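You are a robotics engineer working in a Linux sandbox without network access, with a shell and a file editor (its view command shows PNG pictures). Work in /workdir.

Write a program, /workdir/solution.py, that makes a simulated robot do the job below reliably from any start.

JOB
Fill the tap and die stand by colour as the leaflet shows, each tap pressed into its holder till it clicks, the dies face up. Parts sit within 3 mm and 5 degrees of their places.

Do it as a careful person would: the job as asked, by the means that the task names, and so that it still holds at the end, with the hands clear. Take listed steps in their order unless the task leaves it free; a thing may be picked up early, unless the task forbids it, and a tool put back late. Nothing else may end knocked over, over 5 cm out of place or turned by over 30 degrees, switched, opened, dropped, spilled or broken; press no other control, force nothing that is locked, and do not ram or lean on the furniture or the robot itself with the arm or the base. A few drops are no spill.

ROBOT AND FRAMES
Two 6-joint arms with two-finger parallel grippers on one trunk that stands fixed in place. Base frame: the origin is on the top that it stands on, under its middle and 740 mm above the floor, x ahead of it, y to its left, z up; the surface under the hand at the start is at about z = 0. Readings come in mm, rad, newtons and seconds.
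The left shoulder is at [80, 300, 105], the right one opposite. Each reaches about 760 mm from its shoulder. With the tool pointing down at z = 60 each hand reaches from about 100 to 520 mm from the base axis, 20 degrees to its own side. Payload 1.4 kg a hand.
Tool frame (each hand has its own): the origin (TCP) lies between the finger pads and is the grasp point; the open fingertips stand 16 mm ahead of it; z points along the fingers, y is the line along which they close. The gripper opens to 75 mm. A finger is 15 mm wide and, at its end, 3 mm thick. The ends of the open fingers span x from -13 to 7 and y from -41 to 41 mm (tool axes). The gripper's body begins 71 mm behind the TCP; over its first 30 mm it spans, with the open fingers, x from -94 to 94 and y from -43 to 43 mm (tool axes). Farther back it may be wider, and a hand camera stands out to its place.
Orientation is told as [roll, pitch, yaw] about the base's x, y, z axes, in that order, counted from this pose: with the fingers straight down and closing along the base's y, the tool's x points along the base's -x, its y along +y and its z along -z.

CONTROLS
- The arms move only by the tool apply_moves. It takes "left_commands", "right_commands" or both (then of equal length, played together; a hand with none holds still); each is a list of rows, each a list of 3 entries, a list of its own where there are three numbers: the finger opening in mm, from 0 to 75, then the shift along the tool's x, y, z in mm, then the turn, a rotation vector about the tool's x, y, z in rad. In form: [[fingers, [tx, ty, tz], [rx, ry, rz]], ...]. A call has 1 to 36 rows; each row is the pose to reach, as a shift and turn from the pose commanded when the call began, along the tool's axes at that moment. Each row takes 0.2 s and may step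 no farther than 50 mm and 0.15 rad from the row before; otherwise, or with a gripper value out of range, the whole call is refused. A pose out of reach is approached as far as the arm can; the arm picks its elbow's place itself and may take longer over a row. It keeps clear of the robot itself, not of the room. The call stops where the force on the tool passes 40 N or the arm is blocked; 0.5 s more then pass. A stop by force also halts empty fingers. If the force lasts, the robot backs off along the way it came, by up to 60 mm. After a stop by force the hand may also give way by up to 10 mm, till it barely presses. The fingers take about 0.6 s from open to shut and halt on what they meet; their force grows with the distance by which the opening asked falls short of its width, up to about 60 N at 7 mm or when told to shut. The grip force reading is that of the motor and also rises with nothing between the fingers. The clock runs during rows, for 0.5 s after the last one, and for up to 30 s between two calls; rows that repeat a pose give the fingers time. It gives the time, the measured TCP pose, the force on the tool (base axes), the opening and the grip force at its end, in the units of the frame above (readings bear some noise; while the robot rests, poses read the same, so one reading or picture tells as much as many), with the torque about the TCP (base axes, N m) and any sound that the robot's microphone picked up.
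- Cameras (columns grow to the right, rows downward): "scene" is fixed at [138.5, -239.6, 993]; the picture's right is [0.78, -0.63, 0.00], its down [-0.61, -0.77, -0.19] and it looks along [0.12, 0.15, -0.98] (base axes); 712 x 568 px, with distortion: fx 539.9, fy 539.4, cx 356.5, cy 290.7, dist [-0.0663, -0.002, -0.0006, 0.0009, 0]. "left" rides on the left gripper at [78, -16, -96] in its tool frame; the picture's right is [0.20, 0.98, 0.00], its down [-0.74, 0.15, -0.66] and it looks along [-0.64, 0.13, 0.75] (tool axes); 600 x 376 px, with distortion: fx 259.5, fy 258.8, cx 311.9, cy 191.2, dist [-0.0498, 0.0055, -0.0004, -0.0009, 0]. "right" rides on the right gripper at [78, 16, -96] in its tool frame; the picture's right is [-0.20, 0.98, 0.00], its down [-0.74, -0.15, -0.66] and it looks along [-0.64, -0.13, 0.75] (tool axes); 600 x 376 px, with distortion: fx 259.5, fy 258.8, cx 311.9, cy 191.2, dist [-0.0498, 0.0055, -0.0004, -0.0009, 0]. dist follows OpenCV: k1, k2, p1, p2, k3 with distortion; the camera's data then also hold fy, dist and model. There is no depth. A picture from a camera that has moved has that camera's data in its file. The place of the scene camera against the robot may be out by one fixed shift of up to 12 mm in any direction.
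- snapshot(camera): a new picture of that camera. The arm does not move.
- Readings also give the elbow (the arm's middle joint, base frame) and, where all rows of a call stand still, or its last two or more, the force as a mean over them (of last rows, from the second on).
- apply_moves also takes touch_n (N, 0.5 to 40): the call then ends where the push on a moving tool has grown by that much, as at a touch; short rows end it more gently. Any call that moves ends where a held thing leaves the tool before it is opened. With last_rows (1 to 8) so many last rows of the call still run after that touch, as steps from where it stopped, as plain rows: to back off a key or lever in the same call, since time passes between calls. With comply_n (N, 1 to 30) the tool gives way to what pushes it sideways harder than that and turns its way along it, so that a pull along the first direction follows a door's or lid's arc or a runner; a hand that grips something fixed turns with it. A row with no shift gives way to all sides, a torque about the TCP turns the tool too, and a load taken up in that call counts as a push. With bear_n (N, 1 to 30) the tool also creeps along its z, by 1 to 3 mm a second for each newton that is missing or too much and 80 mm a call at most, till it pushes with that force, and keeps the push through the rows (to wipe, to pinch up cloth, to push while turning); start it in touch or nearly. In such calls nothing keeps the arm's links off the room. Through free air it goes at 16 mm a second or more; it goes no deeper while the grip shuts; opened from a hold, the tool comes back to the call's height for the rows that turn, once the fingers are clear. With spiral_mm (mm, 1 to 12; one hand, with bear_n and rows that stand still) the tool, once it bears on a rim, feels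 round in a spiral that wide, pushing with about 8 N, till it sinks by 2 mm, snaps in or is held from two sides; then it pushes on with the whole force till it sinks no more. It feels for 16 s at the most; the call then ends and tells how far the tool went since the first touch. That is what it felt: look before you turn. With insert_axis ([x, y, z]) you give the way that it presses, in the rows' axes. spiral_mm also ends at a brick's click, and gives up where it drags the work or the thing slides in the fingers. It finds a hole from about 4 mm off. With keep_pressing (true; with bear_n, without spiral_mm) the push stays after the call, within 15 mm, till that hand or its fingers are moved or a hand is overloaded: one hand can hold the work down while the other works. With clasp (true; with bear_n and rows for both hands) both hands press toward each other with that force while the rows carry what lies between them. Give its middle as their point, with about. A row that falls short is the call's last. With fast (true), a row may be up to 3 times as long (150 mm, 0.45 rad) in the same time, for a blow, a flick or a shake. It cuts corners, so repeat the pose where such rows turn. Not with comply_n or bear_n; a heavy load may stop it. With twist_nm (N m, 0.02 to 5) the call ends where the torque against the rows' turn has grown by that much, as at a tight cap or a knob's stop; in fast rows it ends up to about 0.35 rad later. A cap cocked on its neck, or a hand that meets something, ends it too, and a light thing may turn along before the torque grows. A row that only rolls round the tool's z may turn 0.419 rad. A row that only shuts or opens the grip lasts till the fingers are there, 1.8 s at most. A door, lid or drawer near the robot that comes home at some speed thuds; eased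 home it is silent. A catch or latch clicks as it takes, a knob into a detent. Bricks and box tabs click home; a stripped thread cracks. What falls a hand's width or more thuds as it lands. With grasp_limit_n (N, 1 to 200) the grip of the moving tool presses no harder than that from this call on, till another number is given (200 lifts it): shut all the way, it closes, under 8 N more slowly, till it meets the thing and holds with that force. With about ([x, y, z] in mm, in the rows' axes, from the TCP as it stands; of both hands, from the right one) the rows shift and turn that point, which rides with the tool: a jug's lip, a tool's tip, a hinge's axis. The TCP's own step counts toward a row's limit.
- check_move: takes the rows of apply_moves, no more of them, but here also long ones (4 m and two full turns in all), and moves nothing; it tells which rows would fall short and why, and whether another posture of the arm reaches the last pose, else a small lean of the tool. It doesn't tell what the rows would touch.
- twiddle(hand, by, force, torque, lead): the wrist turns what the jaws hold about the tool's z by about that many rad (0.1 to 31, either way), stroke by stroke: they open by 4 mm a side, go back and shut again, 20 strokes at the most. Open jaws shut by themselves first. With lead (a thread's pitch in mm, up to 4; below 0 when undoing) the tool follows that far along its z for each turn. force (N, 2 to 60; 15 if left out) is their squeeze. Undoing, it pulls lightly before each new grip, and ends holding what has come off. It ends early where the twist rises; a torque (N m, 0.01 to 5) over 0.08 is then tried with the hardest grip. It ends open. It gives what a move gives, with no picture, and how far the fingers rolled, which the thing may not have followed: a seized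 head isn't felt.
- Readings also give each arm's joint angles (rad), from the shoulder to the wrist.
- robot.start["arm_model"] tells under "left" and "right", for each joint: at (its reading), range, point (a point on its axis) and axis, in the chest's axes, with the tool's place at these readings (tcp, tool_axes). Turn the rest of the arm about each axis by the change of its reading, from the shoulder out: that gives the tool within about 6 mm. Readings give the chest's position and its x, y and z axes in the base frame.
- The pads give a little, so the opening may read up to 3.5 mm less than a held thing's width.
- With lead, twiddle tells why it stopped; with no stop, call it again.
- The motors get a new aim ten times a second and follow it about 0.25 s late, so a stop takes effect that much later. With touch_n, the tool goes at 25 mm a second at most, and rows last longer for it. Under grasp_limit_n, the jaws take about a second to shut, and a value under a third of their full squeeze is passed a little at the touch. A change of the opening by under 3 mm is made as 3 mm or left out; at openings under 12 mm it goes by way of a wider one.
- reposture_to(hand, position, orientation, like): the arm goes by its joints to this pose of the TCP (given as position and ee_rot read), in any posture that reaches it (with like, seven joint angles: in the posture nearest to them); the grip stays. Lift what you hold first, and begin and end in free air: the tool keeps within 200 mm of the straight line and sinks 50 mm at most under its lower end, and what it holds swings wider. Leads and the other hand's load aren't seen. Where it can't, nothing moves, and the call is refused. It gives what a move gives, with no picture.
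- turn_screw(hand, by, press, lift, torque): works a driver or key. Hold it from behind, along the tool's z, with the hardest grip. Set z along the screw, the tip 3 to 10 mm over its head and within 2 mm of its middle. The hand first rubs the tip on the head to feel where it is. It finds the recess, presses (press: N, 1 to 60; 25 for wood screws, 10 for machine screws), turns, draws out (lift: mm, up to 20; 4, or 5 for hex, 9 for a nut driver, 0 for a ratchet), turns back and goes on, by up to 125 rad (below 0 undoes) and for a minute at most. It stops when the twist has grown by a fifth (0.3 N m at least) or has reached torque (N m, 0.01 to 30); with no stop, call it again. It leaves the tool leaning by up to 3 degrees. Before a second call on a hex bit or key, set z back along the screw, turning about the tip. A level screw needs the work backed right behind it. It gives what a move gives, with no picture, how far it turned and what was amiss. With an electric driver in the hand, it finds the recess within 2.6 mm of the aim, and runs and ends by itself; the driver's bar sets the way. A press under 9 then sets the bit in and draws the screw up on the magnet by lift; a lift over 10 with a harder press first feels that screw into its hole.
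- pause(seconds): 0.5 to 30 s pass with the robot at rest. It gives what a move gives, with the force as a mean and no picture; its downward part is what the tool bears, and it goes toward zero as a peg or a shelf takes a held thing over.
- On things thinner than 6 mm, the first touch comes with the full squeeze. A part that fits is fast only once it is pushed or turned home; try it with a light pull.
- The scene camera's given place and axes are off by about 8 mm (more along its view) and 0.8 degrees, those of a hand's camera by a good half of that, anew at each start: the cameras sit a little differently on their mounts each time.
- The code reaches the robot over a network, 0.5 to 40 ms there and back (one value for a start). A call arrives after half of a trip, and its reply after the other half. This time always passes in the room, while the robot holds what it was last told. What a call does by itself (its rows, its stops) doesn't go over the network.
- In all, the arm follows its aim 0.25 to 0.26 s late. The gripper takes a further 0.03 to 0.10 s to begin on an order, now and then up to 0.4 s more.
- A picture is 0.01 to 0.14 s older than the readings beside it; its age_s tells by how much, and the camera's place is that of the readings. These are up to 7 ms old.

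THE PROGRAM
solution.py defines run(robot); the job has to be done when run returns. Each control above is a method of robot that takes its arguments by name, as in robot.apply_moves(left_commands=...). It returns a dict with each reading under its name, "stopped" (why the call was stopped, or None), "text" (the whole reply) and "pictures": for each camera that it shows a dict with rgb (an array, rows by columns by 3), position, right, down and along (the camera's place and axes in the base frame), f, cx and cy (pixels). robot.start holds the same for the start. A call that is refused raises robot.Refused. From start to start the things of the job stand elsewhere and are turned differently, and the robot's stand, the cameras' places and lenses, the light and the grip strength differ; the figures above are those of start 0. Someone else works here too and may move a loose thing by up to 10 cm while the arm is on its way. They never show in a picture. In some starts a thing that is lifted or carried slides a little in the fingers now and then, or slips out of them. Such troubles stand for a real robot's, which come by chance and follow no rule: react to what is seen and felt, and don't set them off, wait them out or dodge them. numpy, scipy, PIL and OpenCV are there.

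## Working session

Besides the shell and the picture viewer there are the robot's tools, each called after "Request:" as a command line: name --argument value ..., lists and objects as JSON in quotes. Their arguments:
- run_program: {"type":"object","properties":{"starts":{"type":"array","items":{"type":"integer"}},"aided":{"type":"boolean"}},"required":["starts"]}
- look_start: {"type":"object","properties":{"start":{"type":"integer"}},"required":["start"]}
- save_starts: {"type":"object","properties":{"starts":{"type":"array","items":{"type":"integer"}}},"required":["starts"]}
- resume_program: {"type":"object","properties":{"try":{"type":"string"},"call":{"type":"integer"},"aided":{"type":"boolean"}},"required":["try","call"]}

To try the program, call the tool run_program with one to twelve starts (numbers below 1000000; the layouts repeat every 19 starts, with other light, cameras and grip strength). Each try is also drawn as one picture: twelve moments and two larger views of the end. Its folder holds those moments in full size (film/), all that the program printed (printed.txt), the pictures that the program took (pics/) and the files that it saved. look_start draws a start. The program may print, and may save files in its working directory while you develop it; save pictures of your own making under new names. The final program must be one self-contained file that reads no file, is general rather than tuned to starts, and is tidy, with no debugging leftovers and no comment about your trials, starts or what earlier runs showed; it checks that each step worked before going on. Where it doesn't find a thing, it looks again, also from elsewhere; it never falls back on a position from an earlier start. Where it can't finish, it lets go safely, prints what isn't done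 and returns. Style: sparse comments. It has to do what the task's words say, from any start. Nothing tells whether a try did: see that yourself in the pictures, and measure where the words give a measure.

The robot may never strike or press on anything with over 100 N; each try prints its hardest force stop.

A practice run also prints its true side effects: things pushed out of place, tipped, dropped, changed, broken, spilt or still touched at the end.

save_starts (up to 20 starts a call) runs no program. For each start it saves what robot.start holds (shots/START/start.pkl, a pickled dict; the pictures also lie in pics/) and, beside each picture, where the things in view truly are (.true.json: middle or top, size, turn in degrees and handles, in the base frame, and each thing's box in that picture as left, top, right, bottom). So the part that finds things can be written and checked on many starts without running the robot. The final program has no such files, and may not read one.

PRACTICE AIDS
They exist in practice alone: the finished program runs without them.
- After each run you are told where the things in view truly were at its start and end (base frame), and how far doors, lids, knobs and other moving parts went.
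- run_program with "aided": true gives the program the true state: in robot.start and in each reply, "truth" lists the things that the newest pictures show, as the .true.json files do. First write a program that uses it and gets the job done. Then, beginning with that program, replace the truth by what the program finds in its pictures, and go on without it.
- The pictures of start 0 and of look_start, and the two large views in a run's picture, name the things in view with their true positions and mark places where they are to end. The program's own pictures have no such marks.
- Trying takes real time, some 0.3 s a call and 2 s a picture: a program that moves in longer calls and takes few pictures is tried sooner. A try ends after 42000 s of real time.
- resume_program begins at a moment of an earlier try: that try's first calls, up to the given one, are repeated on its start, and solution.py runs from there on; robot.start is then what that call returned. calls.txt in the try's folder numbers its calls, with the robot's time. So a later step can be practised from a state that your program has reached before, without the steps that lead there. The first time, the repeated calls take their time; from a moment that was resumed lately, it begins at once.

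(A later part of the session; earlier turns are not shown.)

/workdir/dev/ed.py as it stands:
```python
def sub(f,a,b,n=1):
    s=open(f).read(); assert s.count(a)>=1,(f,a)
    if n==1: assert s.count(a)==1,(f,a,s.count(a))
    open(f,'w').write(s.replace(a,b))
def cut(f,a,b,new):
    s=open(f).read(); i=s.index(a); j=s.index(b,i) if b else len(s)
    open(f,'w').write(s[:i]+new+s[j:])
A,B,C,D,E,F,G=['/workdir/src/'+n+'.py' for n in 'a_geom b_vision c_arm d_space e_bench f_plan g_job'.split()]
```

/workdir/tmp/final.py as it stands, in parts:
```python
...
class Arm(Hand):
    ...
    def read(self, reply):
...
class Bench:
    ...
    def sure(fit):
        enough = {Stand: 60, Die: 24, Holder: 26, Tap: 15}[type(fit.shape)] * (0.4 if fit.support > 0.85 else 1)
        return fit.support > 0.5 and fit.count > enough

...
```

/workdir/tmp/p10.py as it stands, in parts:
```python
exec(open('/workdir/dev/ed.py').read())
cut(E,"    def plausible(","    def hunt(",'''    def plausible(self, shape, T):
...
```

```bash
cd /workdir && cat src/g_job.py
```

```text
# ---------------------------------------------------------------- the job

class Job:
    # Aims at a seat, ahead of and beside the camera's view, to be tried in turn.
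    OFFSETS = ((0, 0), (0, 0), (-1.5, 0), (1.5, 0), (0, 1.5), (0, -1.5), (-3, 0), (3, 0))
    SIDES = (40, 25, 55, 10), (-40, -25, -55, -10), (0, 12, -12)

    def __init__(self, robot):
        self.bench = Bench(robot)
        self.planner = Planner(self.bench)
        self.arm = self.held = self.witness = None
        self.done, self.clicked, self.fallen = set(), set(), set()
        self.troubles, self.aims = {}, dict.fromkeys(self.bench.shapes, 0)

    def other(self, arm):
        return self.bench.arms[arm is self.bench.arms[0]]

    def travel(self, arm, T):
        goal = arm.chain.ik(T)
        corners = None if goal is None else self.planner.route(arm, goal, arm.gap, self.held if arm is self.arm else None)
        if corners is None:
            raise Snag("no clear way")
        arm.run(corners)

    def park(self, arm):
        if norm(arm.parking[:3, 3] - arm.T[:3, 3]) > 30:
            with contextlib.suppress(Snag):
                self.travel(arm, arm.parking)

    def visit(self, arm, poses):
        """Takes an empty hand to the first of some poses that it can get to."""
        for T in itertools.islice(poses, 3):
            corners = self.planner.route(arm, arm.chain.ik(T), 75)
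            if corners is not None:
                arm.opening = 75
                arm.run(corners)
                return True
        return False

    # ------------------------------------------------------------ seeing

    def spot(self, arm, shape, reach):
        """The fit of a part round its known place in a new picture; the place follows it."""
        bench = self.bench
        view, T = bench.look(arm), bench.things[shape].T
        fit = bench.match(view, shape, T, reach, bench.leeway(shape, T))
        say("  spot", round(fit.support, 2), round(fit.count), fit.T[:3, 3] - T[:3, 3])  #D
        show(view, [(shape, fit.T)], "spot")  #D
        if bench.sure(fit) and norm(fit.T[:2, 3] - T[:2, 3]) > 5:
            bench.things[shape] = Thing(shape, shifted(fit.T, UP * (T[2, 3] - fit.T[2, 3])))
        return fit

    def glance(self, point, turns=(0, 20, -20, 45, -45), distances=(270, 330), far_arm=False):
        """A picture of a point from above, as a list that is empty where no hand gets to see it."""
        arms = sorted(self.bench.arms, key=lambda arm: norm(point[:2] - arm.chain.base))[far_arm:]
        usual, cramped = ((65, 55, 75, 45), distances, turns), ((75, 90, 105), (200, 160), np.multiply(turns, 2))
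        for options, arm in [(usual, arm) for arm in arms] + [(cramped, arms[0])]:
            self.park(self.other(arm))
            if self.visit(arm, self.planner.vantages(arm, point, *options)):
                return [self.bench.look(arm)]
        return []

    def search(self, shape):
        """Looks for a part round the place where it was last, then over the whole bench; any sign of it gets a closer look."""
        bench, views, checked = self.bench, [], []
        near = bench.last_seen.get(shape, bench.stand.T[:3, 3]) * (1, 1, 0)
        grid = np.mgrid[90:600:160, -600:450:170, 0:1].reshape(3, -1).T.astype(float)
        points = sorted(grid[bench.ground.near_bare(grid)], key=lambda p: norm(p - near))
        for i, (point, far_arm) in enumerate([(near, False), (near, True)] + [(p, far) for far in (False, True) for p in points]):
            new = self.glance(point, far_arm=far_arm) + ([bench.picture()] if i % 4 == 1 else [])
            views = (views + new)[-3:]
            merit, T = bench.locate(views, shape) if new else (0, None)
            if merit > 0.12 and sum(norm(T[:2, 3] - p) < 15 for p in checked) < 2:
                mark = at(T, UP * shape.mark)
                close = [view for turns in self.SIDES for view in self.glance(mark, turns, (200, 250, 310))]
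                if close:
                    checked.append(T[:2, 3])
                    merit, T = bench.locate(close, shape, T)
                # Right beside an arm's base there may be no closer look to be had.
                if merit > 0.2 and (close or any(norm(mark[:2] - arm.chain.base) < 170 for arm in bench.arms)):
                    self.note(shape, bench.rested(close or views, shape, T), close + views)
                    return True
        return False

    def note(self, shape, T, views):
        """Takes in where a lost part is: it may be in its place after all, or have moved along with the rack."""
        bench = self.bench
        say("  found", at(T, UP * shape.height / 2), round(angle(T[:3, 2], UP)))  #D
        truth(shape)  #D
        for view in views[:3]: show(view, [(shape, T)], "found")  #D
        T = shape.turned_over(T) if isinstance(shape, Die) and T[2, 2] < 0 else T
        bench.things[shape] = thing = Thing(shape, T)
        if upright(T) and norm((T - bench.home(shape))[:3, 3]) < 2.5 and (shape in self.clicked or not isinstance(shape, Tap)):
            self.verify(views[0].source, shape)
        elif upright(T) and isinstance(shape, Tap) and not bench.on_stand(T[:3, 3]):
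            loose = [tap for tap in bench.shapes[8:] if tap in bench.things and not bench.on_stand(bench.things[tap].T[:3, 3])]
            bench.find_rack(views, loose)
        bench.things.setdefault(shape, thing)

    def read_face(self, die):
        """Notes which way up a die lies after a fall: only its face is engraved."""
        bench, T, marks = self.bench, self.bench.things[die].T, []
        T = T if upright(T) else die.turned_over(T)
        for turns in self.SIDES:
            for view in self.glance(at(T, UP * die.height), turns, (180, 220, 270)):
                fit = bench.match(view, die, T, 8, bench.leeway(die, T))
                if bench.sure(fit) and fit.shown > 0.7:
                    marks.append(die.lettering(view, fit.T))
                say("  face", round(fit.support, 2), round(fit.shown, 2), round(view.scale(T[:3, 3]), 1), "%.3f" % die.lettering(view, fit.T).max())  #D
                show(view, [(die, fit.T)], "face")  #D
        say("  FACE", die.name, "%.3f" % np.mean(marks, 0).max() if marks else None)  #D
        truth(die)  #D
        if marks and np.mean(marks, 0).max() > 0.045:
            self.fallen.discard(die)
            bench.things[die] = Thing(die, T)
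        elif marks:
            self.done.discard(die)
            bench.things[die] = Thing(die, die.turned_over(T))

    def in_hand(self, view, level=False):
        """The held part's pose; it can only shift and turn in the plane of the pads."""
        arm, (shape, held) = self.arm, self.held
        G = arm.T @ pose(None, PAD)

        def fit(T, shift, turn):
            S = np.kron(np.eye(2), T[:3, :3].T) @ rigid_sensitivity(G, T[:3, 3])
            # A holder's black stub is left out, as it merges with the hole behind it.
            sleeve = [(Plinth, T @ flat(0, 0, -8))] * isinstance(shape, Holder)
            return Fit(view, shape, T, S @ np.diag(np.square([0.01, turn, 0.01, shift, 0.5, shift])) @ S.T, sleeve, (4, 3, 2))

        best = stayed = fit(arm.T @ held, 0.8, 0.012)
        if stayed.support < 0.87:
            # A tap's turn hardly shows from here; it is left to the other hand's camera.
            turns, spread = ((0,), 0.025) if level or isinstance(shape, Tap) else ((0, 0.12, -0.12, 0.25, -0.25, 0.4, -0.4), 0.08)
            turned = (G @ pose(rot([0, turn, 0])) @ inv(G) @ arm.T @ held for turn in turns)
            shifts = disc(12, 1.0)[:, [0, 2, 1]] @ G[:3, :3].T
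            slid = max((fit(best_shift(view, shape, T, shifts), 3, spread) for T in turned), key=lambda f: f.count * f.support)
            gain = 1.0 if slid.support > max(0.8, stayed.support + 0.08) else 1.15 if slid.support > 0.68 else 1.7
            if slid.count > gain * stayed.count + 3 and self.bench.sure(slid):
                best = slid
        D = inv(arm.T) @ best.T  #D
        say("  in hand" if best is stayed else "  SLID", round(best.support, 2), round(best.count), D[:3, 3] - held[:3, 3], rotvec(D[:3, :3] @ held[:3, :3].T) * 1e3)  #D
        if best is not stayed:
            self.held = shape, inv(arm.T) @ best.T
        return inv(arm.T) @ best.T if self.bench.sure(best) else held

    def sight_seat(self):
        """From one picture: the middle of the seat's rim, and the held part's pose."""
        bench, arm, shape = self.bench, self.arm, self.held[0]
        view = bench.look(arm, self.held)
        held = self.in_hand(view)
        carried = [(shape, arm.T @ held)]
        fit = bench.match(view, bench.stand.shape, bench.stand.T, 0, [0.005] * 3 + [2, 2, 1.5], bench.others(None) + carried)
        stand = fit.T if fit.support > 0.6 and fit.count > 15 else bench.stand.T
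        rim = at(stand, shape.place + UP * shape.depth)
        items = [(bench.stand.shape, stand)]  #D
        say("  stand", round(fit.support, 2), round(fit.count), rim - at(bench.stand.T, shape.place + UP * shape.depth))  #D
        if isinstance(shape, Tap):
            holder = bench.shapes[4 + shape.colour]
            seat = stand @ flat(*holder.place)
            fit = bench.match(view, holder, seat, 0, (0.01, 0.01, 0.01, 0.8, 0.8, 0.4), bench.others(holder) + carried)
            say("  holder", round(fit.support, 2), round(fit.count), at(fit.T, UP * holder.height) - rim)  #D
            seat = fit.T if bench.sure(fit) else seat
            items.append((holder, seat))  #D
            rim = at(seat, UP * holder.height)
            if self.witness:
                held = self.second_sight(holder, seat, held, view.eye)
        show(view, [(shape, arm.T @ held)] + items, "seat")  #D
        compare(shape, arm.T @ held, rim)  #D
        return rim, held

    def second_sight(self, holder, seat, held, eye):
        """The other hand's camera tells what the carrying hand's cannot: how far away the tap is from it, and how it leans."""
        bench, shape, T = self.bench, self.held[0], self.arm.T @ held
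        view = bench.picture(self.witness)
        fit = bench.match(view, holder, seat, 6, (0.003, 0.003, 0.003, 3, 3, 2), bench.others(holder) + [(shape, T)])
        say("  witness holder", round(fit.support, 2), round(fit.count), fit.T[:3, 3] - seat[:3, 3])  #D
        if fit.support < 0.45 or fit.count < 15:
            return held
        view.T = shifted(view.T, seat[:3, 3] - fit.T[:3, 3])
        ring, others = UP * shape.ring, bench.others(shape)
        ray, across = unit(at(T, ring) - eye), self.arm.T[:3, 1]

        def turned(turn):
            start = pose(rot(across * turn), at(T, ring)) @ shifted(T, -at(T, ring))
            axes = start[:3, :3].T @ np.c_[ray, across]
            S = np.c_[np.r_[0, 0, 0, 3 * axes[:, 0]], 0.02 * np.r_[axes[:, 1], cross(ring, axes[:, 1])]]
            start = best_shift(view, shape, start, np.linspace(-9, 9, 19)[:, None] * ray, others)
            fit = Fit(view, shape, start, S @ S.T + np.diag(np.square([0.002] * 3 + [0.1, 0.1, 0.6])), others, (3, 2, 2))
            return fit.support - 0.06 * bool(turn) - 0.1 * abs(turn), fit

        fit = max(map(turned, [0] + [s * turn for turn in np.arange(0.08, 0.4, 0.04) for s in (1, -1)]), key=lambda f: f[0])[1]
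        say("  witness tap", round(fit.support, 2), round(fit.count), fit.T[:3, 3] - T[:3, 3], round(angle(fit.T[:3, 2], T[:3, 2]), 1))  #D
        show(view, [(shape, fit.T), (holder, seat)], "witness")  #D
        if fit.support < 0.5 or fit.count < 10:
            return held
        shift = ray * ((at(fit.T, ring) - at(T, ring)) @ ray)
        self.held = shape, inv(self.arm.T) @ shifted(fit.T, at(T, ring) + shift - at(fit.T, ring))
        return self.held[1]

    def seated(self, view, shape):
        """Whether a picture shows a part in its place; None where it cannot tell."""
        bench = self.bench
        fit = bench.match(view, bench.stand.shape, bench.stand.T, 0, [0.005] * 3 + [2, 2, 1.5])
        home = (fit.T if fit.support > 0.6 and fit.count > 15 else bench.stand.T) @ flat(*shape.place)
        lean = 0.05 if isinstance(shape, Die) else 0.015
        fit = bench.match(view, shape, home, 3, (lean, lean, 0.005, 1.5, 1.5, 1.5))
        aside, tilt = norm(cross(fit.T[:3, 3] - home[:3, 3], unit(view.eye - home[:3, 3]))), angle(fit.T[:3, 2], home[:3, 2])
        say("  seated?", shape.name, round(fit.support, 2), round(fit.count), round(fit.shown, 2), round(aside, 1), round(tilt, 1))  #D
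        show(view, [(shape, fit.T)], "seated")  #D
        if fit.shown < 0.3:
            return None
        return bool(fit.support > 0.45 and aside < (3 if isinstance(shape, Tap) else 2.2) and tilt < 3.2)

    def verify(self, arm, shape):
        """Whether a part sits in its place; a doubtful picture is outvoted by two others."""
        votes = [self.seated(self.bench.look(arm), shape)]
        for turns in ((0, 20, -20), (45, -45, 30, -30, 0)):
            if votes == [True] or votes.count(False) == 2:
                break
            middle = at(self.bench.home(shape), UP * shape.height / 2)
            if self.visit(arm, self.planner.vantages(arm, middle, (45, 55, 38), (180, 220, 270), turns)):
                votes.append(self.seated(self.bench.look(arm), shape))
        if votes.count(True) > votes.count(False):
            self.done.add(shape)
            self.bench.things[shape] = Thing(shape, self.bench.home(shape))
        else:
            self.done.discard(shape)
            self.bench.forget(shape)

    def inspect(self):
        """Looks the filled stand over, and goes close to any part that does not show in its place."""
        bench, unseen = self.bench, set(self.done)
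        arm = min(bench.arms, key=lambda arm: norm(bench.stand.T[:2, 3] - arm.chain.base))
        self.park(self.other(arm))
        for y in (70, -70):
            if self.visit(arm, self.planner.vantages(arm, at(bench.stand.T, (20, y, 40)), (42, 50, 58), (230, 270, 310))):
                view = bench.look(arm)
                unseen = {shape for shape in unseen if not self.seated(view, shape)}
        for shape in sorted(unseen, key=bench.shapes.index):
            self.verify(arm, shape)

    # ------------------------------------------------------------ handling

    def pick(self, shape, move):
        bench, arm = self.bench, move.arm
        self.park(self.other(arm))
        arm.opening = opening(shape, move.held)
        try:
            self.travel(arm, backed(move.grasp, Planner.APPROACH))
        except Snag:
            self.planner.failed.append(move.grasp)
            raise
        fit = self.spot(arm, shape, 20)
        off = norm((move.grasp @ move.held - fit.T)[:2, 3])
        # A faint fit will do where it bears out the known place.
        seen = bench.sure(fit) or off < 4 and fit.support > 0.3 and fit.count > 12
        if not seen:
            bench.forget(shape)
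            self.planner.failed.append(move.grasp)
        if not seen or off > 8:
            raise Snag("the part is not where it was")
        try:
            T = self.close_on(shape, move, fit.T)
        except Snag:
            self.planner.failed.append(move.grasp)
            self.withdraw(arm, shape, move.held)
            raise
        # The fingers have centred the part and set it square.
        held = inv(arm.T) @ T
        point, free = (UP * shape.height / 2, (0, 1, 0)) if endwise(held) else (at(inv(held), PAD) * UP, (1, 0, 1))
        R = turn_onto(held[:3, 2], held[:3, 2] * free) @ held[:3, :3]
        self.arm, self.held = arm, (shape, pose(R, at(held, point) * (1, 0, 1) - R @ point))
        bench.forget(shape)
        view = bench.look(arm, self.held)
        self.held = shape, self.in_hand(view, abs(T[2, 2]) > 0.99)
        show(view, [(shape, arm.T @ self.held[1])], "gripped")  #D
        arm.load, arm.clicked = (shape.weight, at(self.held[1], UP * shape.height / 2)), False
        arm.doubt = np.maximum(arm.doubt, 0.4)
        arm.slide(shifted(arm.T, UP * self.planner.lift(shape, T)), 8)

    def close_on(self, shape, move, T):
        """Brings the fingers round a part by sight and shuts them; gives the part's pose as last seen."""
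        arm, planned = move.arm, move.grasp @ move.held

        def grasp():
            R = turn_onto(planned[:3, 2], T[:3, 2]) if lying(T) else np.eye(3)
            return shape.grasp(T, rot(UP * rotvec(R)[2]) @ move.grasp[:3, :3])

        for turn, back in enumerate((14, 0, 0, 0)):
            if turn < 2:
                arm.slide(backed(grasp(), back))
            if not back:
                arm.settle(PAD, at(grasp(), PAD), 1.6, 1.3)
            fit = self.spot(arm, shape, 6)
            if fit.support < 0.2 < fit.shown:
                self.bench.forget(shape)
                raise Snag("the part is not where it was")
            T = fit.T if self.bench.sure(fit) else T
            miss = at(grasp(), PAD) - at(arm.T, PAD)
            say("  at grasp", miss)  #D
            if not back and norm(miss[:2]) < 2.6 + 0.4 * turn and abs(miss[2]) < 1.6 + 0.4 * turn:
                break
        else:
            raise Snag("the fingers do not get round the part")
        if lying(T) and at(grasp(), PAD)[2] < 10:
            arm.dip(PAD, at(grasp(), PAD)[2] - 3)
        arm.grip(0)
        say("  gap", arm.gap, arm.reply[arm.side + "_gripper_force"])  #D
        if not -4.5 - 2 * (shape.radius - shape.slim) * lying(T) < arm.gap - shape.span(move.held) < 2:
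            raise Snag("the grasp missed")
        return T

    def withdraw(self, arm, shape, held):
        arm.follow([arm.q], free=False)
        arm.grip(opening(shape, held))
        arm.doubt = np.maximum(arm.doubt, 0.4)
        arm.slide(backed(arm.T, Planner.APPROACH))

    def put(self, target):
        """Carries the held part to a target and lets go; tells whether it should now be in its place."""
        bench, arm, shape, home = self.bench, self.arm, self.held[0], False

        def placing():
            cost, G = self.planner.placing(arm, *self.held, target)
            if not np.isfinite(cost):
                raise Snag("no way to set the part down")
            return G

        self.travel(arm, shifted(placing(), UP * self.planner.lift(shape, target)))
        if bench.on_stand(target[:3, 3]):
            try:
                home = self.insert()
            except Snag:
                home = isinstance(shape, Tap) and arm.clicked
                if not home:
                    raise
        else:
            held = self.held[1]
            self.in_hand(bench.look(arm, self.held))
            if self.held[1] is not held:
                self.travel(arm, shifted(placing(), UP * Planner.HOVER))
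            foot = self.held[1][:3, 3]
            arm.slide(shifted(arm.T, target[:3, 3] + 6 * UP - at(arm.T, foot)))
            for z in (2, 6):
                arm.dip(foot, target[2, 3] - z)
            target = shifted(target, (at(arm.T, foot) - target[:3, 3]) * (1, 1, 0))
        held, self.held, arm.load = self.held[1], None, None
        self.clicked = self.clicked | {shape} if arm.clicked else self.clicked - {shape}
        bench.things[shape] = Thing(shape, target)
        self.withdraw(arm, shape, held)
        return home

    def levelled(self, held, p):
        """The tool's pose, turned as little as need be, that holds the part upright with its foot at p."""
        R = turn_onto(self.arm.T[:3, :3] @ held[:3, 2], UP) @ self.arm.T[:3, :3]
        return pose(R, p - R @ held[:3, 3])

    def align(self, offset):
        """Brings the part's foot just over its seat, by sight."""
        arm = self.arm
        for turn in range(6):
            rim, held = self.sight_seat()
            foot = held[:3, 3]
            along = arm.descent(foot)
            goal = rim + offset + 4.5 * along
            miss, tilt = goal - at(arm.T, foot), angle((arm.T @ held)[:3, 2], UP)
            aside = norm(miss - along * miss[2])
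            say("  miss", miss - along * miss[2], miss[2], "tilt", round(tilt, 1))  #D
            if tilt > 6:
                raise Snag("the part has turned in the fingers")
            if aside < 0.6 + 0.2 * turn and abs(miss[2]) < 3.5 and tilt < 2.5:
                return rim, held
            if norm(miss) > 6 or tilt > 2:
                arm.slide(self.levelled(held, goal + UP))
            arm.settle(foot, goal, 0.5, 2.5, along)
        raise Snag("the part cannot be brought over its seat")

    def call_witness(self):
        """Brings the other hand's camera to see the held tap from the side."""
        other, own = self.other(self.arm), unit((self.arm.T @ self.arm.mount)[:2, 2])
        poses = self.planner.vantages(other, self.bench.home(self.held[0])[:3, 3] + UP * 45, (38, 48, 30), (250, 300, 370, 450))
        if self.visit(other, (T for T in poses if abs(unit((T @ other.mount)[:2, 2]) @ own) < 0.8)):
            self.witness = other

    def dismiss_witness(self):
        self.witness = None
        self.park(self.other(self.arm))

    def insert(self):
        """Sets the held part into its seat; tells whether it is home, which a tap held aslant is not yet."""
        arm, shape = self.arm, self.held[0]
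        ahead = unit((arm.T @ arm.mount)[:3, 2] * (1, 1, 0))
        for attempt in range(len(self.OFFSETS)):
            if isinstance(shape, Tap) and not self.witness:
                self.call_witness()
            forward, sideways = self.OFFSETS[self.aims[shape] % len(self.OFFSETS)]
            self.aims[shape] += 1
            rim, held = self.align((forward * ahead + sideways * cross(UP, ahead)) * (0.6 if isinstance(shape, Die) else 1))
            foot = held[:3, 3]
            if isinstance(shape, Die):
                if self.nest(rim, held, attempt >= 2):
                    return True
            elif self.enter(rim, foot) and self.sink(rim, held):
                if isinstance(shape, Holder) or held[2, 2] > -0.8:
                    return isinstance(shape, Holder) or arm.clicked
                if self.click(foot):
                    return True
            arm.follow([arm.q], free=False)
            arm.slide(shifted(arm.T, UP * (rim[2] + 7 - at(arm.T, foot)[2])))
        raise Snag("the part does not go in")

    def nest(self, rim, held, anyway):
        """Lowers a die till it is felt to be in its pocket; where the fingertips would hide that, only till it touches."""
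        arm, foot = self.arm, held[:3, 3]
        room = at(arm.T, PAD)[2] - toe(np.arctan2(-held[0, 2], -held[2, 2])) - at(arm.T, foot)[2]
        for z in (-5, -9, -12):
            arm.dip(foot, rim[2] + z)
            off = at(arm.T, foot) - rim
            say("  lower", z, off, room)  #D
            if off[2] < 1 and (anyway or room < 3.2) or z < -5 and off[2] < -2.2:
                return True
            if norm(off[:2]) > 3.5:
                break
        return False

    def enter(self, rim, foot):
        """Lowers a holder or tap, and tells whether it went past the rim."""
        arm = self.arm
        for z in (-5, -9, -12):
            arm.dip(foot, rim[2] + z)
            say("  lower", z, at(arm.T, foot) - rim)  #D
            if z < -5 and at(arm.T, foot)[2] < rim[2] - 4.5:
                return True
        arm.press(foot, 0, 7)
        say("  nudge", at(arm.T, foot) - rim)  #D
        return at(arm.T, foot)[2] < rim[2] - 5.5

    def sink(self, rim, held):
        """Leads a holder or tap down its hole, and tells whether it got deep enough."""
        arm, foot = self.arm, held[:3, 3]
        self.dismiss_witness()
        for depth in (12, 19, 24, 24):
            arm.slide(self.levelled(held, rim - UP * depth), 4, free=False)
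            say("  sink", depth, at(arm.T, foot) - rim, arm.reply[arm.side + "_force"], arm.clicked)  #D
            if depth > 20 and at(arm.T, foot)[2] < rim[2] - 16:
                return True
        return arm.clicked

    def click(self, point):
        """Presses ever harder until the tap is heard to click."""
        arm, force = self.arm, 0
        while force < 36 and not arm.clicked:
            arm.press(point, force, max(force + 4.4, 10))
            force = max(force + 4.4, 10)
            say("  press", force, at(arm.T, point), arm.reply[arm.side + "_force"], arm.clicked)  #D
        if force:
            arm.press(point, force, 0)
        self.in_hand(self.bench.picture(arm))  #D
        return arm.clicked

    # ------------------------------------------------------------ the order of work

    def lose(self):
        shape, held = self.held
        self.bench.last_seen[shape] = at(self.arm.T, held[:3, 3])
        self.fallen.add(shape)
        self.held = self.witness = self.arm.load = None

    def recover(self):
        """Notes a part that has slipped out, or lifts a held one out of contact."""
        arm = self.arm
        if self.held and arm.gap < 3:
            self.lose()
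        elif self.held:
            self.dismiss_witness()
            with contextlib.suppress(Snag):
                arm.slide(shifted(arm.T, UP * np.clip(70 - at(arm.T, self.held[1][:3, 3])[2], 0, 25)), 8)

    def abandon(self):
        """Lowers the held part straight down and lets go of it."""
        arm, (shape, held) = self.arm, self.held
        with contextlib.suppress(Snag):
            T = arm.T @ held
            arm.slide(shifted(arm.T, UP * min(Stand.height * self.bench.on_stand(T[:3, 3]) - shape.lowest(T), 0)), 6, free=False)
        self.lose()
        with contextlib.suppress(Snag):
            self.withdraw(arm, shape, held)

    def fill(self, shape, dearest):
        """Brings one part to its place in as many moves as it takes, unless the next move costs too much."""
        bench, move, target, snags = self.bench, None, None, 0
        for attempt in itertools.count():
            try:
                if not self.held:
                    if shape not in bench.things and not self.search(shape):
                        return
                    if isinstance(shape, Die) and shape in self.fallen and not lying(bench.things[shape].T):
                        self.read_face(shape)
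                    if shape in self.done or attempt > 12:
                        return
                    bench.explain()
                    move = self.planner.choose(shape)
                    if move.cost >= dearest:
                        return
                    say(shape.name, move.arm.side, describe(move.grasp), round(move.cost, 1), move.target[:3, 3])  #D
                    target, snags = move.target, 0
                    self.pick(shape, move)
                elif snags > 2:
                    target = self.planner.spare(self.arm, *self.held) if snags < 5 else None
                if target is None:
                    self.planner.failed.append(move.grasp)
                    self.abandon()
                elif self.put(target):
                    truth(shape)  #D
                    self.verify(self.arm, shape)
            except Snag as snag:
                say("SNAG", snag)  #D
                truth(shape)  #D
                snags, self.troubles[shape] = snags + 1, f" ({snag})"
                self.recover()

    def work(self):
        bench = self.bench
        if not any(bench.survey() for _ in range(2)):
            return
        dies, holders, taps = bench.shapes[:4], bench.shapes[4:8], bench.shapes[8:]
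        for _ in range(2):
            # Awkward parts wait for the others of their step, and get a further try before the next step begins.
            for shapes, dearest in itertools.product((dies, holders, taps), (12, np.inf, np.inf)):
                for shape in shapes:
                    if shape not in self.done and (shape not in taps or holders[shape.colour] in self.done):
                        save_state(self)  #D
                        self.fill(shape, dearest)
            self.inspect()
            if len(self.done) == len(bench.shapes):
                return

    def finish(self):
        """Lets go of anything still held, and takes both hands clear."""
        if self.held:
            self.abandon()
        for arm in self.bench.arms * 2 if self.bench.stand else ():
            self.park(arm)
        left = [shape.name + self.troubles.get(shape, "") for shape in self.bench.shapes if shape not in self.done]
        print("Not done: " + ", ".join(left) if left else "All dies, holders and taps are in place.")


def run(robot):
    job = Job(robot)
    try:
        with contextlib.suppress(Snag):
            job.work()
    finally:
        job.finish()
```

```bash
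cd /workdir && grep -n "class Holder" -A60 src/b_vision.py; grep -n "class Fit" -A50 src/b_vision.py; grep -n "def sure" -A8 src/e_bench.py; cat dev/lib.py
```

```text
273:class Holder(Part):
274-    radius, slim, height, mark, weight, paint = 19.0, 19.0, 46.0, 30.0, 1.5, 700
275-    rest, depth, sags, turn_step = 0.0, 20.0, (0.0, 0.3, -0.73, -np.pi / 2), 0.3
276-    solids = [(12.2, 0, 20), (18.9, 21, 38.5), (13, 38.5, 45.4)]
277-
278-    def __init__(self, colour):
279-        super().__init__(colour)
280-        self.spot = colour, 28.0, (0, 17, 32, 45)
281-        self.place = np.array([42.5, Stand.COLUMNS[colour], Stand.height - self.depth])
282-
283-    def bite(self, T, tilt):
284-        return self.mark, 6
285-
286-    def outline(self, eye):
287-        nose, lip = drum(eye, 13, 41, 45.3, STEEL, 32, 0), circle(UP * 45.2, 13, LIGHT, 32)
288-        stub = drum(eye, 12.2, 0.5, 19, LIGHT, 24, 5, -1)
289-        sleeve = drum(eye, 18.95, 21.3, 38.4, self.colour, 40, 6)
290-        if eye[2] < 20:
291-            # The sleeve's underside is black.
292-            band = stripe(eye, 18.95, 21.3, 38.4, self.colour, 40)
293-            sleeve[sleeve[:, 2] < 22, 9:] = LIGHT, -1
294-            sleeve = np.vstack([sleeve, band[band[:, 2] < 22]])
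295-            stub = stub[~blocked(stub[:, :3], 2 * stub[:, :3] - eye, *self.solids[1])]
296-        rows = [sleeve, nose[nose[:, 2] > 44], stub[stub[:, 2] < 18.5]]
297-        rows = self.visible(rows + [lip[facing(lip, eye) & (eye[2] > 46 + 0.4 * norm(eye))]], eye)
298-        # Between the fingers its top is shaded, so any step in colour has to do.
299-        rows[(rows[:, 2] > 38) & (norm(eye - UP * self.mark) < 150), 10] = 0
300-        return rows
301-
302-
303-class Tap(Part):
304-    rest, depth, mark, sags, turn_step = 5.0, 24.0, 50.5, (0.02,), 0.17
305-
306-    def __init__(self, colour):
307-        super().__init__(colour)
308-        self.radius, self.slim, self.height = ((5, 4.9, 88), (7, 5.5, 98), (8.5, 7, 112), (10.5, 7.9, 118))[colour]
309-        self.solids = [(self.slim, 0, self.height - 32), (self.radius, self.height - 32, self.height)]
310-        self.weight, self.paint = 7.5e-5 * np.pi * self.slim ** 2 * self.height, 11 * self.slim
311-        self.spot = colour, 55.0, (0, 4, 14, 24), 6
312-        self.place = np.array([42.5, Stand.COLUMNS[colour], Stand.height - Holder.depth + Holder.height - self.depth])
313-        self.ring = (47.2, 46.8, 48.2, 48.8)[colour]
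314-
315-    def bite(self, T, tilt):
316-        return 66 if lying(T) else self.height - 16, 9
317-
318-    def outline(self, eye):
319-        r, z0, z1 = self.slim + 0.1, self.ring, self.ring + 5.6
320-        sides = limbs(eye, self.slim, 16, z0, LIGHT, 8)
321-        sides[:, 10] = 0
322-        return np.vstack([stripe(eye, r, z0, z1, self.colour, 24), limbs(eye, r, z0 + 0.5, z1 - 0.5, self.colour, 4), sides])
323-
324-    def likeness(self, view, T):
325-        """Whether there is metal on both sides of the ring: smooth below it and fluted above."""
326-        across = unit(cross(T[:3, 2], view.eye - T[:3, 3])) * self.slim * np.linspace(-0.7, 0.7, 7)[:, None]
327-        along = np.array([[18], [self.height - 27]]) + np.arange(0, 23, 2)
328-        uv = view.project(at(T, UP * along[..., None])[:, :, None] + across)
329-        light = view.kind_at(LIGHT, uv)
330-        rough = np.abs(np.diff(light, 2, 2)).mean((1, 2)) + np.abs(np.diff(light, 1, 1)).mean((1, 2))
331-        other = np.max([view.kind_at(kind, uv[:, :, 2:5]) for kind in (TABLE, WOOD, self.colour)], 0).mean((1, 2)).max()
332-        self.dbg = rough, other  #D
333-        return ramp(other, 0.8, 0.3) * (0.6 + 0.4 * ramp(rough[1] / (rough[0] + 0.01), 0.6, 1.5) * view.sees(uv).mean())
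434:class Fit:
435-    """Pose of a shape from its edges in a picture; spread is the prior's sigma in the shape's own axes."""
436-
437-    def __init__(self, view, shape, T, spread, others=(), reaches=(5, 3, 2)):
438-        spread = np.asarray(spread, float)
439-        prior = np.linalg.inv(np.diag(spread ** 2) if spread.ndim == 1 else spread)
440-        start, x = T, np.zeros(6)
441-        self.T, self.info, self.support, self.count, self.shown = T, np.zeros((6, 6)), 0.0, 0, 0.0
442-        self.view, self.camera, self.shape = view, view.T, shape
443-        for reach in reaches:
444-            rows, self.shown = exposed(view, shape, self.T, others)
445-            if len(rows) < 8:
446-                self.support = self.count = 0.0
447-                return
448-            q, n, w = trace(view, self.T, rows, reach)
449-            P, sigma = rows[:, :3], 0.4 * np.sqrt(max(len(rows) / 25, 1))
450-            for _ in range(4):
451-                p = view.project(at(self.T, P + 1e-4 * np.eye(4, 3, -1)[:, None]))
452-                e, slope = ((p[0] - q) * n).sum(1), ((p[1:] - p[0]) * n).sum(2).T * 1e4
453-                A = np.hstack([cross(P, slope), slope])
454-                k = w / (1 + (e / (0.25 * reach)) ** 2) / sigma ** 2
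455-                self.info = A.T @ (A * k[:, None])
456-                x = x - np.linalg.solve(self.info + prior, A.T @ (k * e) + prior @ x)
457-                self.T = nudged(start, x)
458-            good = (np.abs(((view.project(at(self.T, P)) - q) * n).sum(1)) < 1.0) * w
459-            self.support, self.count = good.mean(), good.sum()
460-
461-
462-class Fingers:
463-    """Outline of the two fingers in the tool frame."""
464-    INNER = np.array([[6, 0, 16], [-4.7, 0, 16.2], [-14.2, 0, 6], [-21.9, 0, -4], [-31.7, 0, -18], [-41.8, 0, -32]])
465-    OUTER = np.array([[6, 2.6, 16], [6.7, 7, -11.5], [7.2, 19.2, -42]])
466-    SECTIONS = (14.5, -5, 3), (7, -13, 4), (-3, -21, 6), (-14, -29, 9), (-28, -43, 14), (-44, -66, 20), (-60, -95, 26)
467-
468-    def __init__(self, gap):
469-        self.gap = gap
470-
471-    def outline(self, eye):
472-        rows = []
473-        for s in (1, -1):
474-            inner, outer = (V * (1, s, 1) + (0, s * self.gap / 2, 0) for V in (self.INNER, self.OUTER))
475-            rows += [line(a, b, (-1, -s, 1), LIGHT, n, -1) for a, b, n in zip(inner, inner[1:], (4, 5, 5, 6, 6))]
476-            rows += [line(a, b, (0, s, 0), LIGHT, n, -1) for a, b, n in zip(outer, outer[1:], (12, 18))]
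477-            rows.append(line(inner[0], outer[0], UP, LIGHT, 2, -1))
478-        return np.vstack(rows)
479-
480-    def hulls(self):
481-        tip = [(x, y, 16) for x in (6, -5) for y in (0, 2.6)]
482-        waist = [(x, y, -11.5) for x in (7, -28) for y in (0, 7)]
483-        root = [(x, y, z) for x, z in ((7, -42), (5, -54), (-15, -80), (-60, -55)) for y in (0, 26)]
484-        parts = [np.array(V) * (1, s, 1) + (0, s * self.gap / 2, 0) for V in (tip + waist, waist + root) for s in (1, -1)]
70:    def sure(fit):
71-        enough = {Stand: 60, Die: 24, Holder: 26, Tap: 15}[type(fit.shape)] * (0.4 if fit.support > 0.85 else 1)
72-        return fit.support > 0.5 and fit.count > enough
73-
74-    def sight_stand(self, view, reach, others=()):
75-        fit = self.match(view, self.stand.shape, self.stand.T, reach, [0.02] * 3 + [6] * 3, self.others(None) + list(others))
76-        if self.sure(fit):
77-            self.sightings.append(Sighting(self.stand, fit))
78-            return fit
import glob,pickle,json,os,sys,time
_src=''.join(open(f).read() for f in sorted(glob.glob('/workdir/src/[a-z]_*.py')))
open('/workdir/tmp/all.py','w').write(_src)
exec(compile(_src,'/workdir/tmp/all.py','exec'))
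exec(open('/workdir/dev/rec.py').read())
np.set_printoptions(precision=2,suppress=True,linewidth=170)
def save(name,im): cv2.imwrite('/workdir/tmp/'+name,np.clip(im,0,255).astype(np.uint8)[...,::-1] if im.ndim==3 else im)
def grid(ims,n):
    ims=list(ims)
    while len(ims)%n: ims.append(ims[0]*0)
    return np.vstack([np.hstack(ims[i:i+n]) for i in range(0,len(ims),n)])
def overlay(view,items,centre=None,w=130,h=110,s=4,others=()):
    if centre is None: x=y=0; w,h=view.size
    else:
        c=view.project(centre); x=int(np.clip(c[0]-w//2,0,view.size[0]-w)); y=int(np.clip(c[1]-h//2,0,view.size[1]-h))
    im=cv2.resize((view.rgb[y:y+h,x:x+w]/np.float32(256))*(0.6+0.4*view.open[y:y+h,x:x+w,None]).astype(np.float32),None,fx=s,fy=s,interpolation=cv2.INTER_CUBIC).clip(0,255).astype(np.uint8)
    for shape,T in items:
        rows=exposed(view,shape,T,others)[0]
        if not len(rows): continue
        for p in view.project(at(T,rows[:,:3])):
            cv2.circle(im,tuple((((p-[x,y]+.5)*s-.5)*16).astype(int).tolist()),20 if s>1 else 12,(255,0,255),-1,cv2.LINE_AA,4)
    return im[::-1,::-1] if view.size[1]<400 else im
class Replay:
    class Refused(Exception): pass
    def __init__(s,run):
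        s.log=pickle.load(open(glob.glob(f'/workdir/runs/{run}/log.pkl')[0],'rb')); s.start=s.log[0][2]; s.i=0
    def __getattr__(s,name):
        def call(**kw):
            s.i+=1; assert s.log[s.i][0]==name,(s.i,name,s.log[s.i][0]); return s.log[s.i][2]
        return call
TRUTH=pickle.load(open('/workdir/tmp/truth.pkl','rb'))
def tname(shape):
    c,k=shape.name.split(); return c+{'die':' banded die','holder':' tap holder','tap':' ringed tap'}[k]
def topmap(b):
    im=np.repeat(np.clip(255-b.ground.top*1.5,0,255)[...,None],3,2).astype(np.uint8).copy()
    im=cv2.resize(im,None,fx=2,fy=2,interpolation=cv2.INTER_NEAREST)
    for s,t in b.things.items():
        p=((t.T[:2,3]-b.ground.grid[0,0])/2.5).astype(int); cv2.circle(im,(int(p[1]),int(p[0])),int(s.radius/2.5),[(220,200,0),(255,0,0),(0,170,0),(0,0,255)][s.colour],1)
    return im[::-1,::-1]
```

```bash
cd /workdir && export OMP_NUM_THREADS=1 OPENBLAS_NUM_THREADS=1 && python3 dev/t91.py; grep -h "SLID" runs/04[23]_*/notes.txt | head -30; ls runs | cut -c1-3 | uniq -c | tail -15
```

```text
039_start442 296 8.4:0.65/32 8.7:0.62/31 8.8:0.54/26 18.5:0.72/25 18.5:0.75/26 19.1:0.74/26 24.8:0.59/23 24.8:0.59/24
039_start442 317 7.7:0.68/34 7.9:0.65/32 7.9:0.62/31 14.6:0.68/32 16.7:0.79/29 25.1:0.56/22 25.6:0.52/20 25.7:0.52/20
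041_start453 245 8.2:0.67/34 8.1:0.64/33 12.8:0.52/28 13.1:0.54/29 21.7:0.50/19 24.8:0.59/22 26.7:0.49/18 27.9:0.57/21
041_start453 260 7.6:0.60/31 7.9:0.63/32 7.6:0.57/29 8.0:0.61/31 17.8:0.75/27 18.0:0.78/28 18.2:0.75/27 18.7:0.93/22
 150   SLID 0.96 44 [2.1 0.2 4.2] [ 0.  24.7  0.6]
  86   SLID 0.77 43 [0.9 0.1 2.7] [ -3.8 -40.    1.3]
      1 029
      4 030
      4 031
      4 032
      4 033
      6 034
      9 035
      2 036
      1 037
      1 038
     10 039
     10 040
     12 041
      2 042
      1 043
```

```bash
cd /workdir && python3 - <<'E'
exec(open('dev/ed.py').read())
sub(G,"key=lambda f: f.count * f.support)\n            gain","key=lambda f: f.count * f.support ** 2)\n            gain")
sub(G,"if slid.count > gain * stayed.count + 3 and self.bench.sure(slid):","if slid.support > stayed.support and slid.count > gain * stayed.count + 3 and self.bench.sure(slid):")
E
python3 dev/final.py && cp tmp/final.py solution.py && cp tmp/final.py tmp/final_v11.py && rm -rf tmp/src_v11 && cp -r src tmp/src_v11 && diff tmp/final_v10.py solution.py; grep -n "open(\|pickle\|import " solution.py; free -m; df -h /workdir | tail -1
```

```text
undefined set()
unused defs []
unused imports []
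unused attrs set()
unused const RED
unused const BLUE
unused local likeness {'T', 'view'}
unused local bite {'T', 'tilt'}
unused local bite {'tilt'}
unused local outline {'eye'}
lines 2258 longest [129, 129, 130, 130, 130, 130, 131, 131, 131, 132, 132, 135] over 140: 0
1868c1868
<             slid = max((fit(best_shift(view, shape, T, shifts), 3, spread) for T in turned), key=lambda f: f.count * f.support)
---
>             slid = max((fit(best_shift(view, shape, T, shifts), 3, spread) for T in turned), key=lambda f: f.count * f.support ** 2)
1870c1870
<             if slid.count > gain * stayed.count + 3 and self.bench.sure(slid):
---
>             if slid.support > stayed.support and slid.count > gain * stayed.count + 3 and self.bench.sure(slid):
2233,2234c2233,2234
<             # Awkward parts wait till their neighbours of the same step are out of the way.
<             for shapes, dearest in itertools.product((dies, holders, taps), (12, np.inf)):
---
>             # Awkward parts wait for the others of their step, and get a further try before the next step begins.
>             for shapes, dearest in itertools.product((dies, holders, taps), (12, np.inf, np.inf)):
6:import contextlib
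7:import copy
8:import functools
9:import itertools
11:import cv2
12:import numpy as np
13:from scipy import ndimage
14:from scipy.sparse.csgraph import dijkstra
15:from scipy.spatial.transform import Rotation
               total        used        free      shared  buff/cache   available
Mem:            3984         407        3420          13         409        3576
Swap:              0           0           0
/dev/vda        252G   19G   63G  23% /
```

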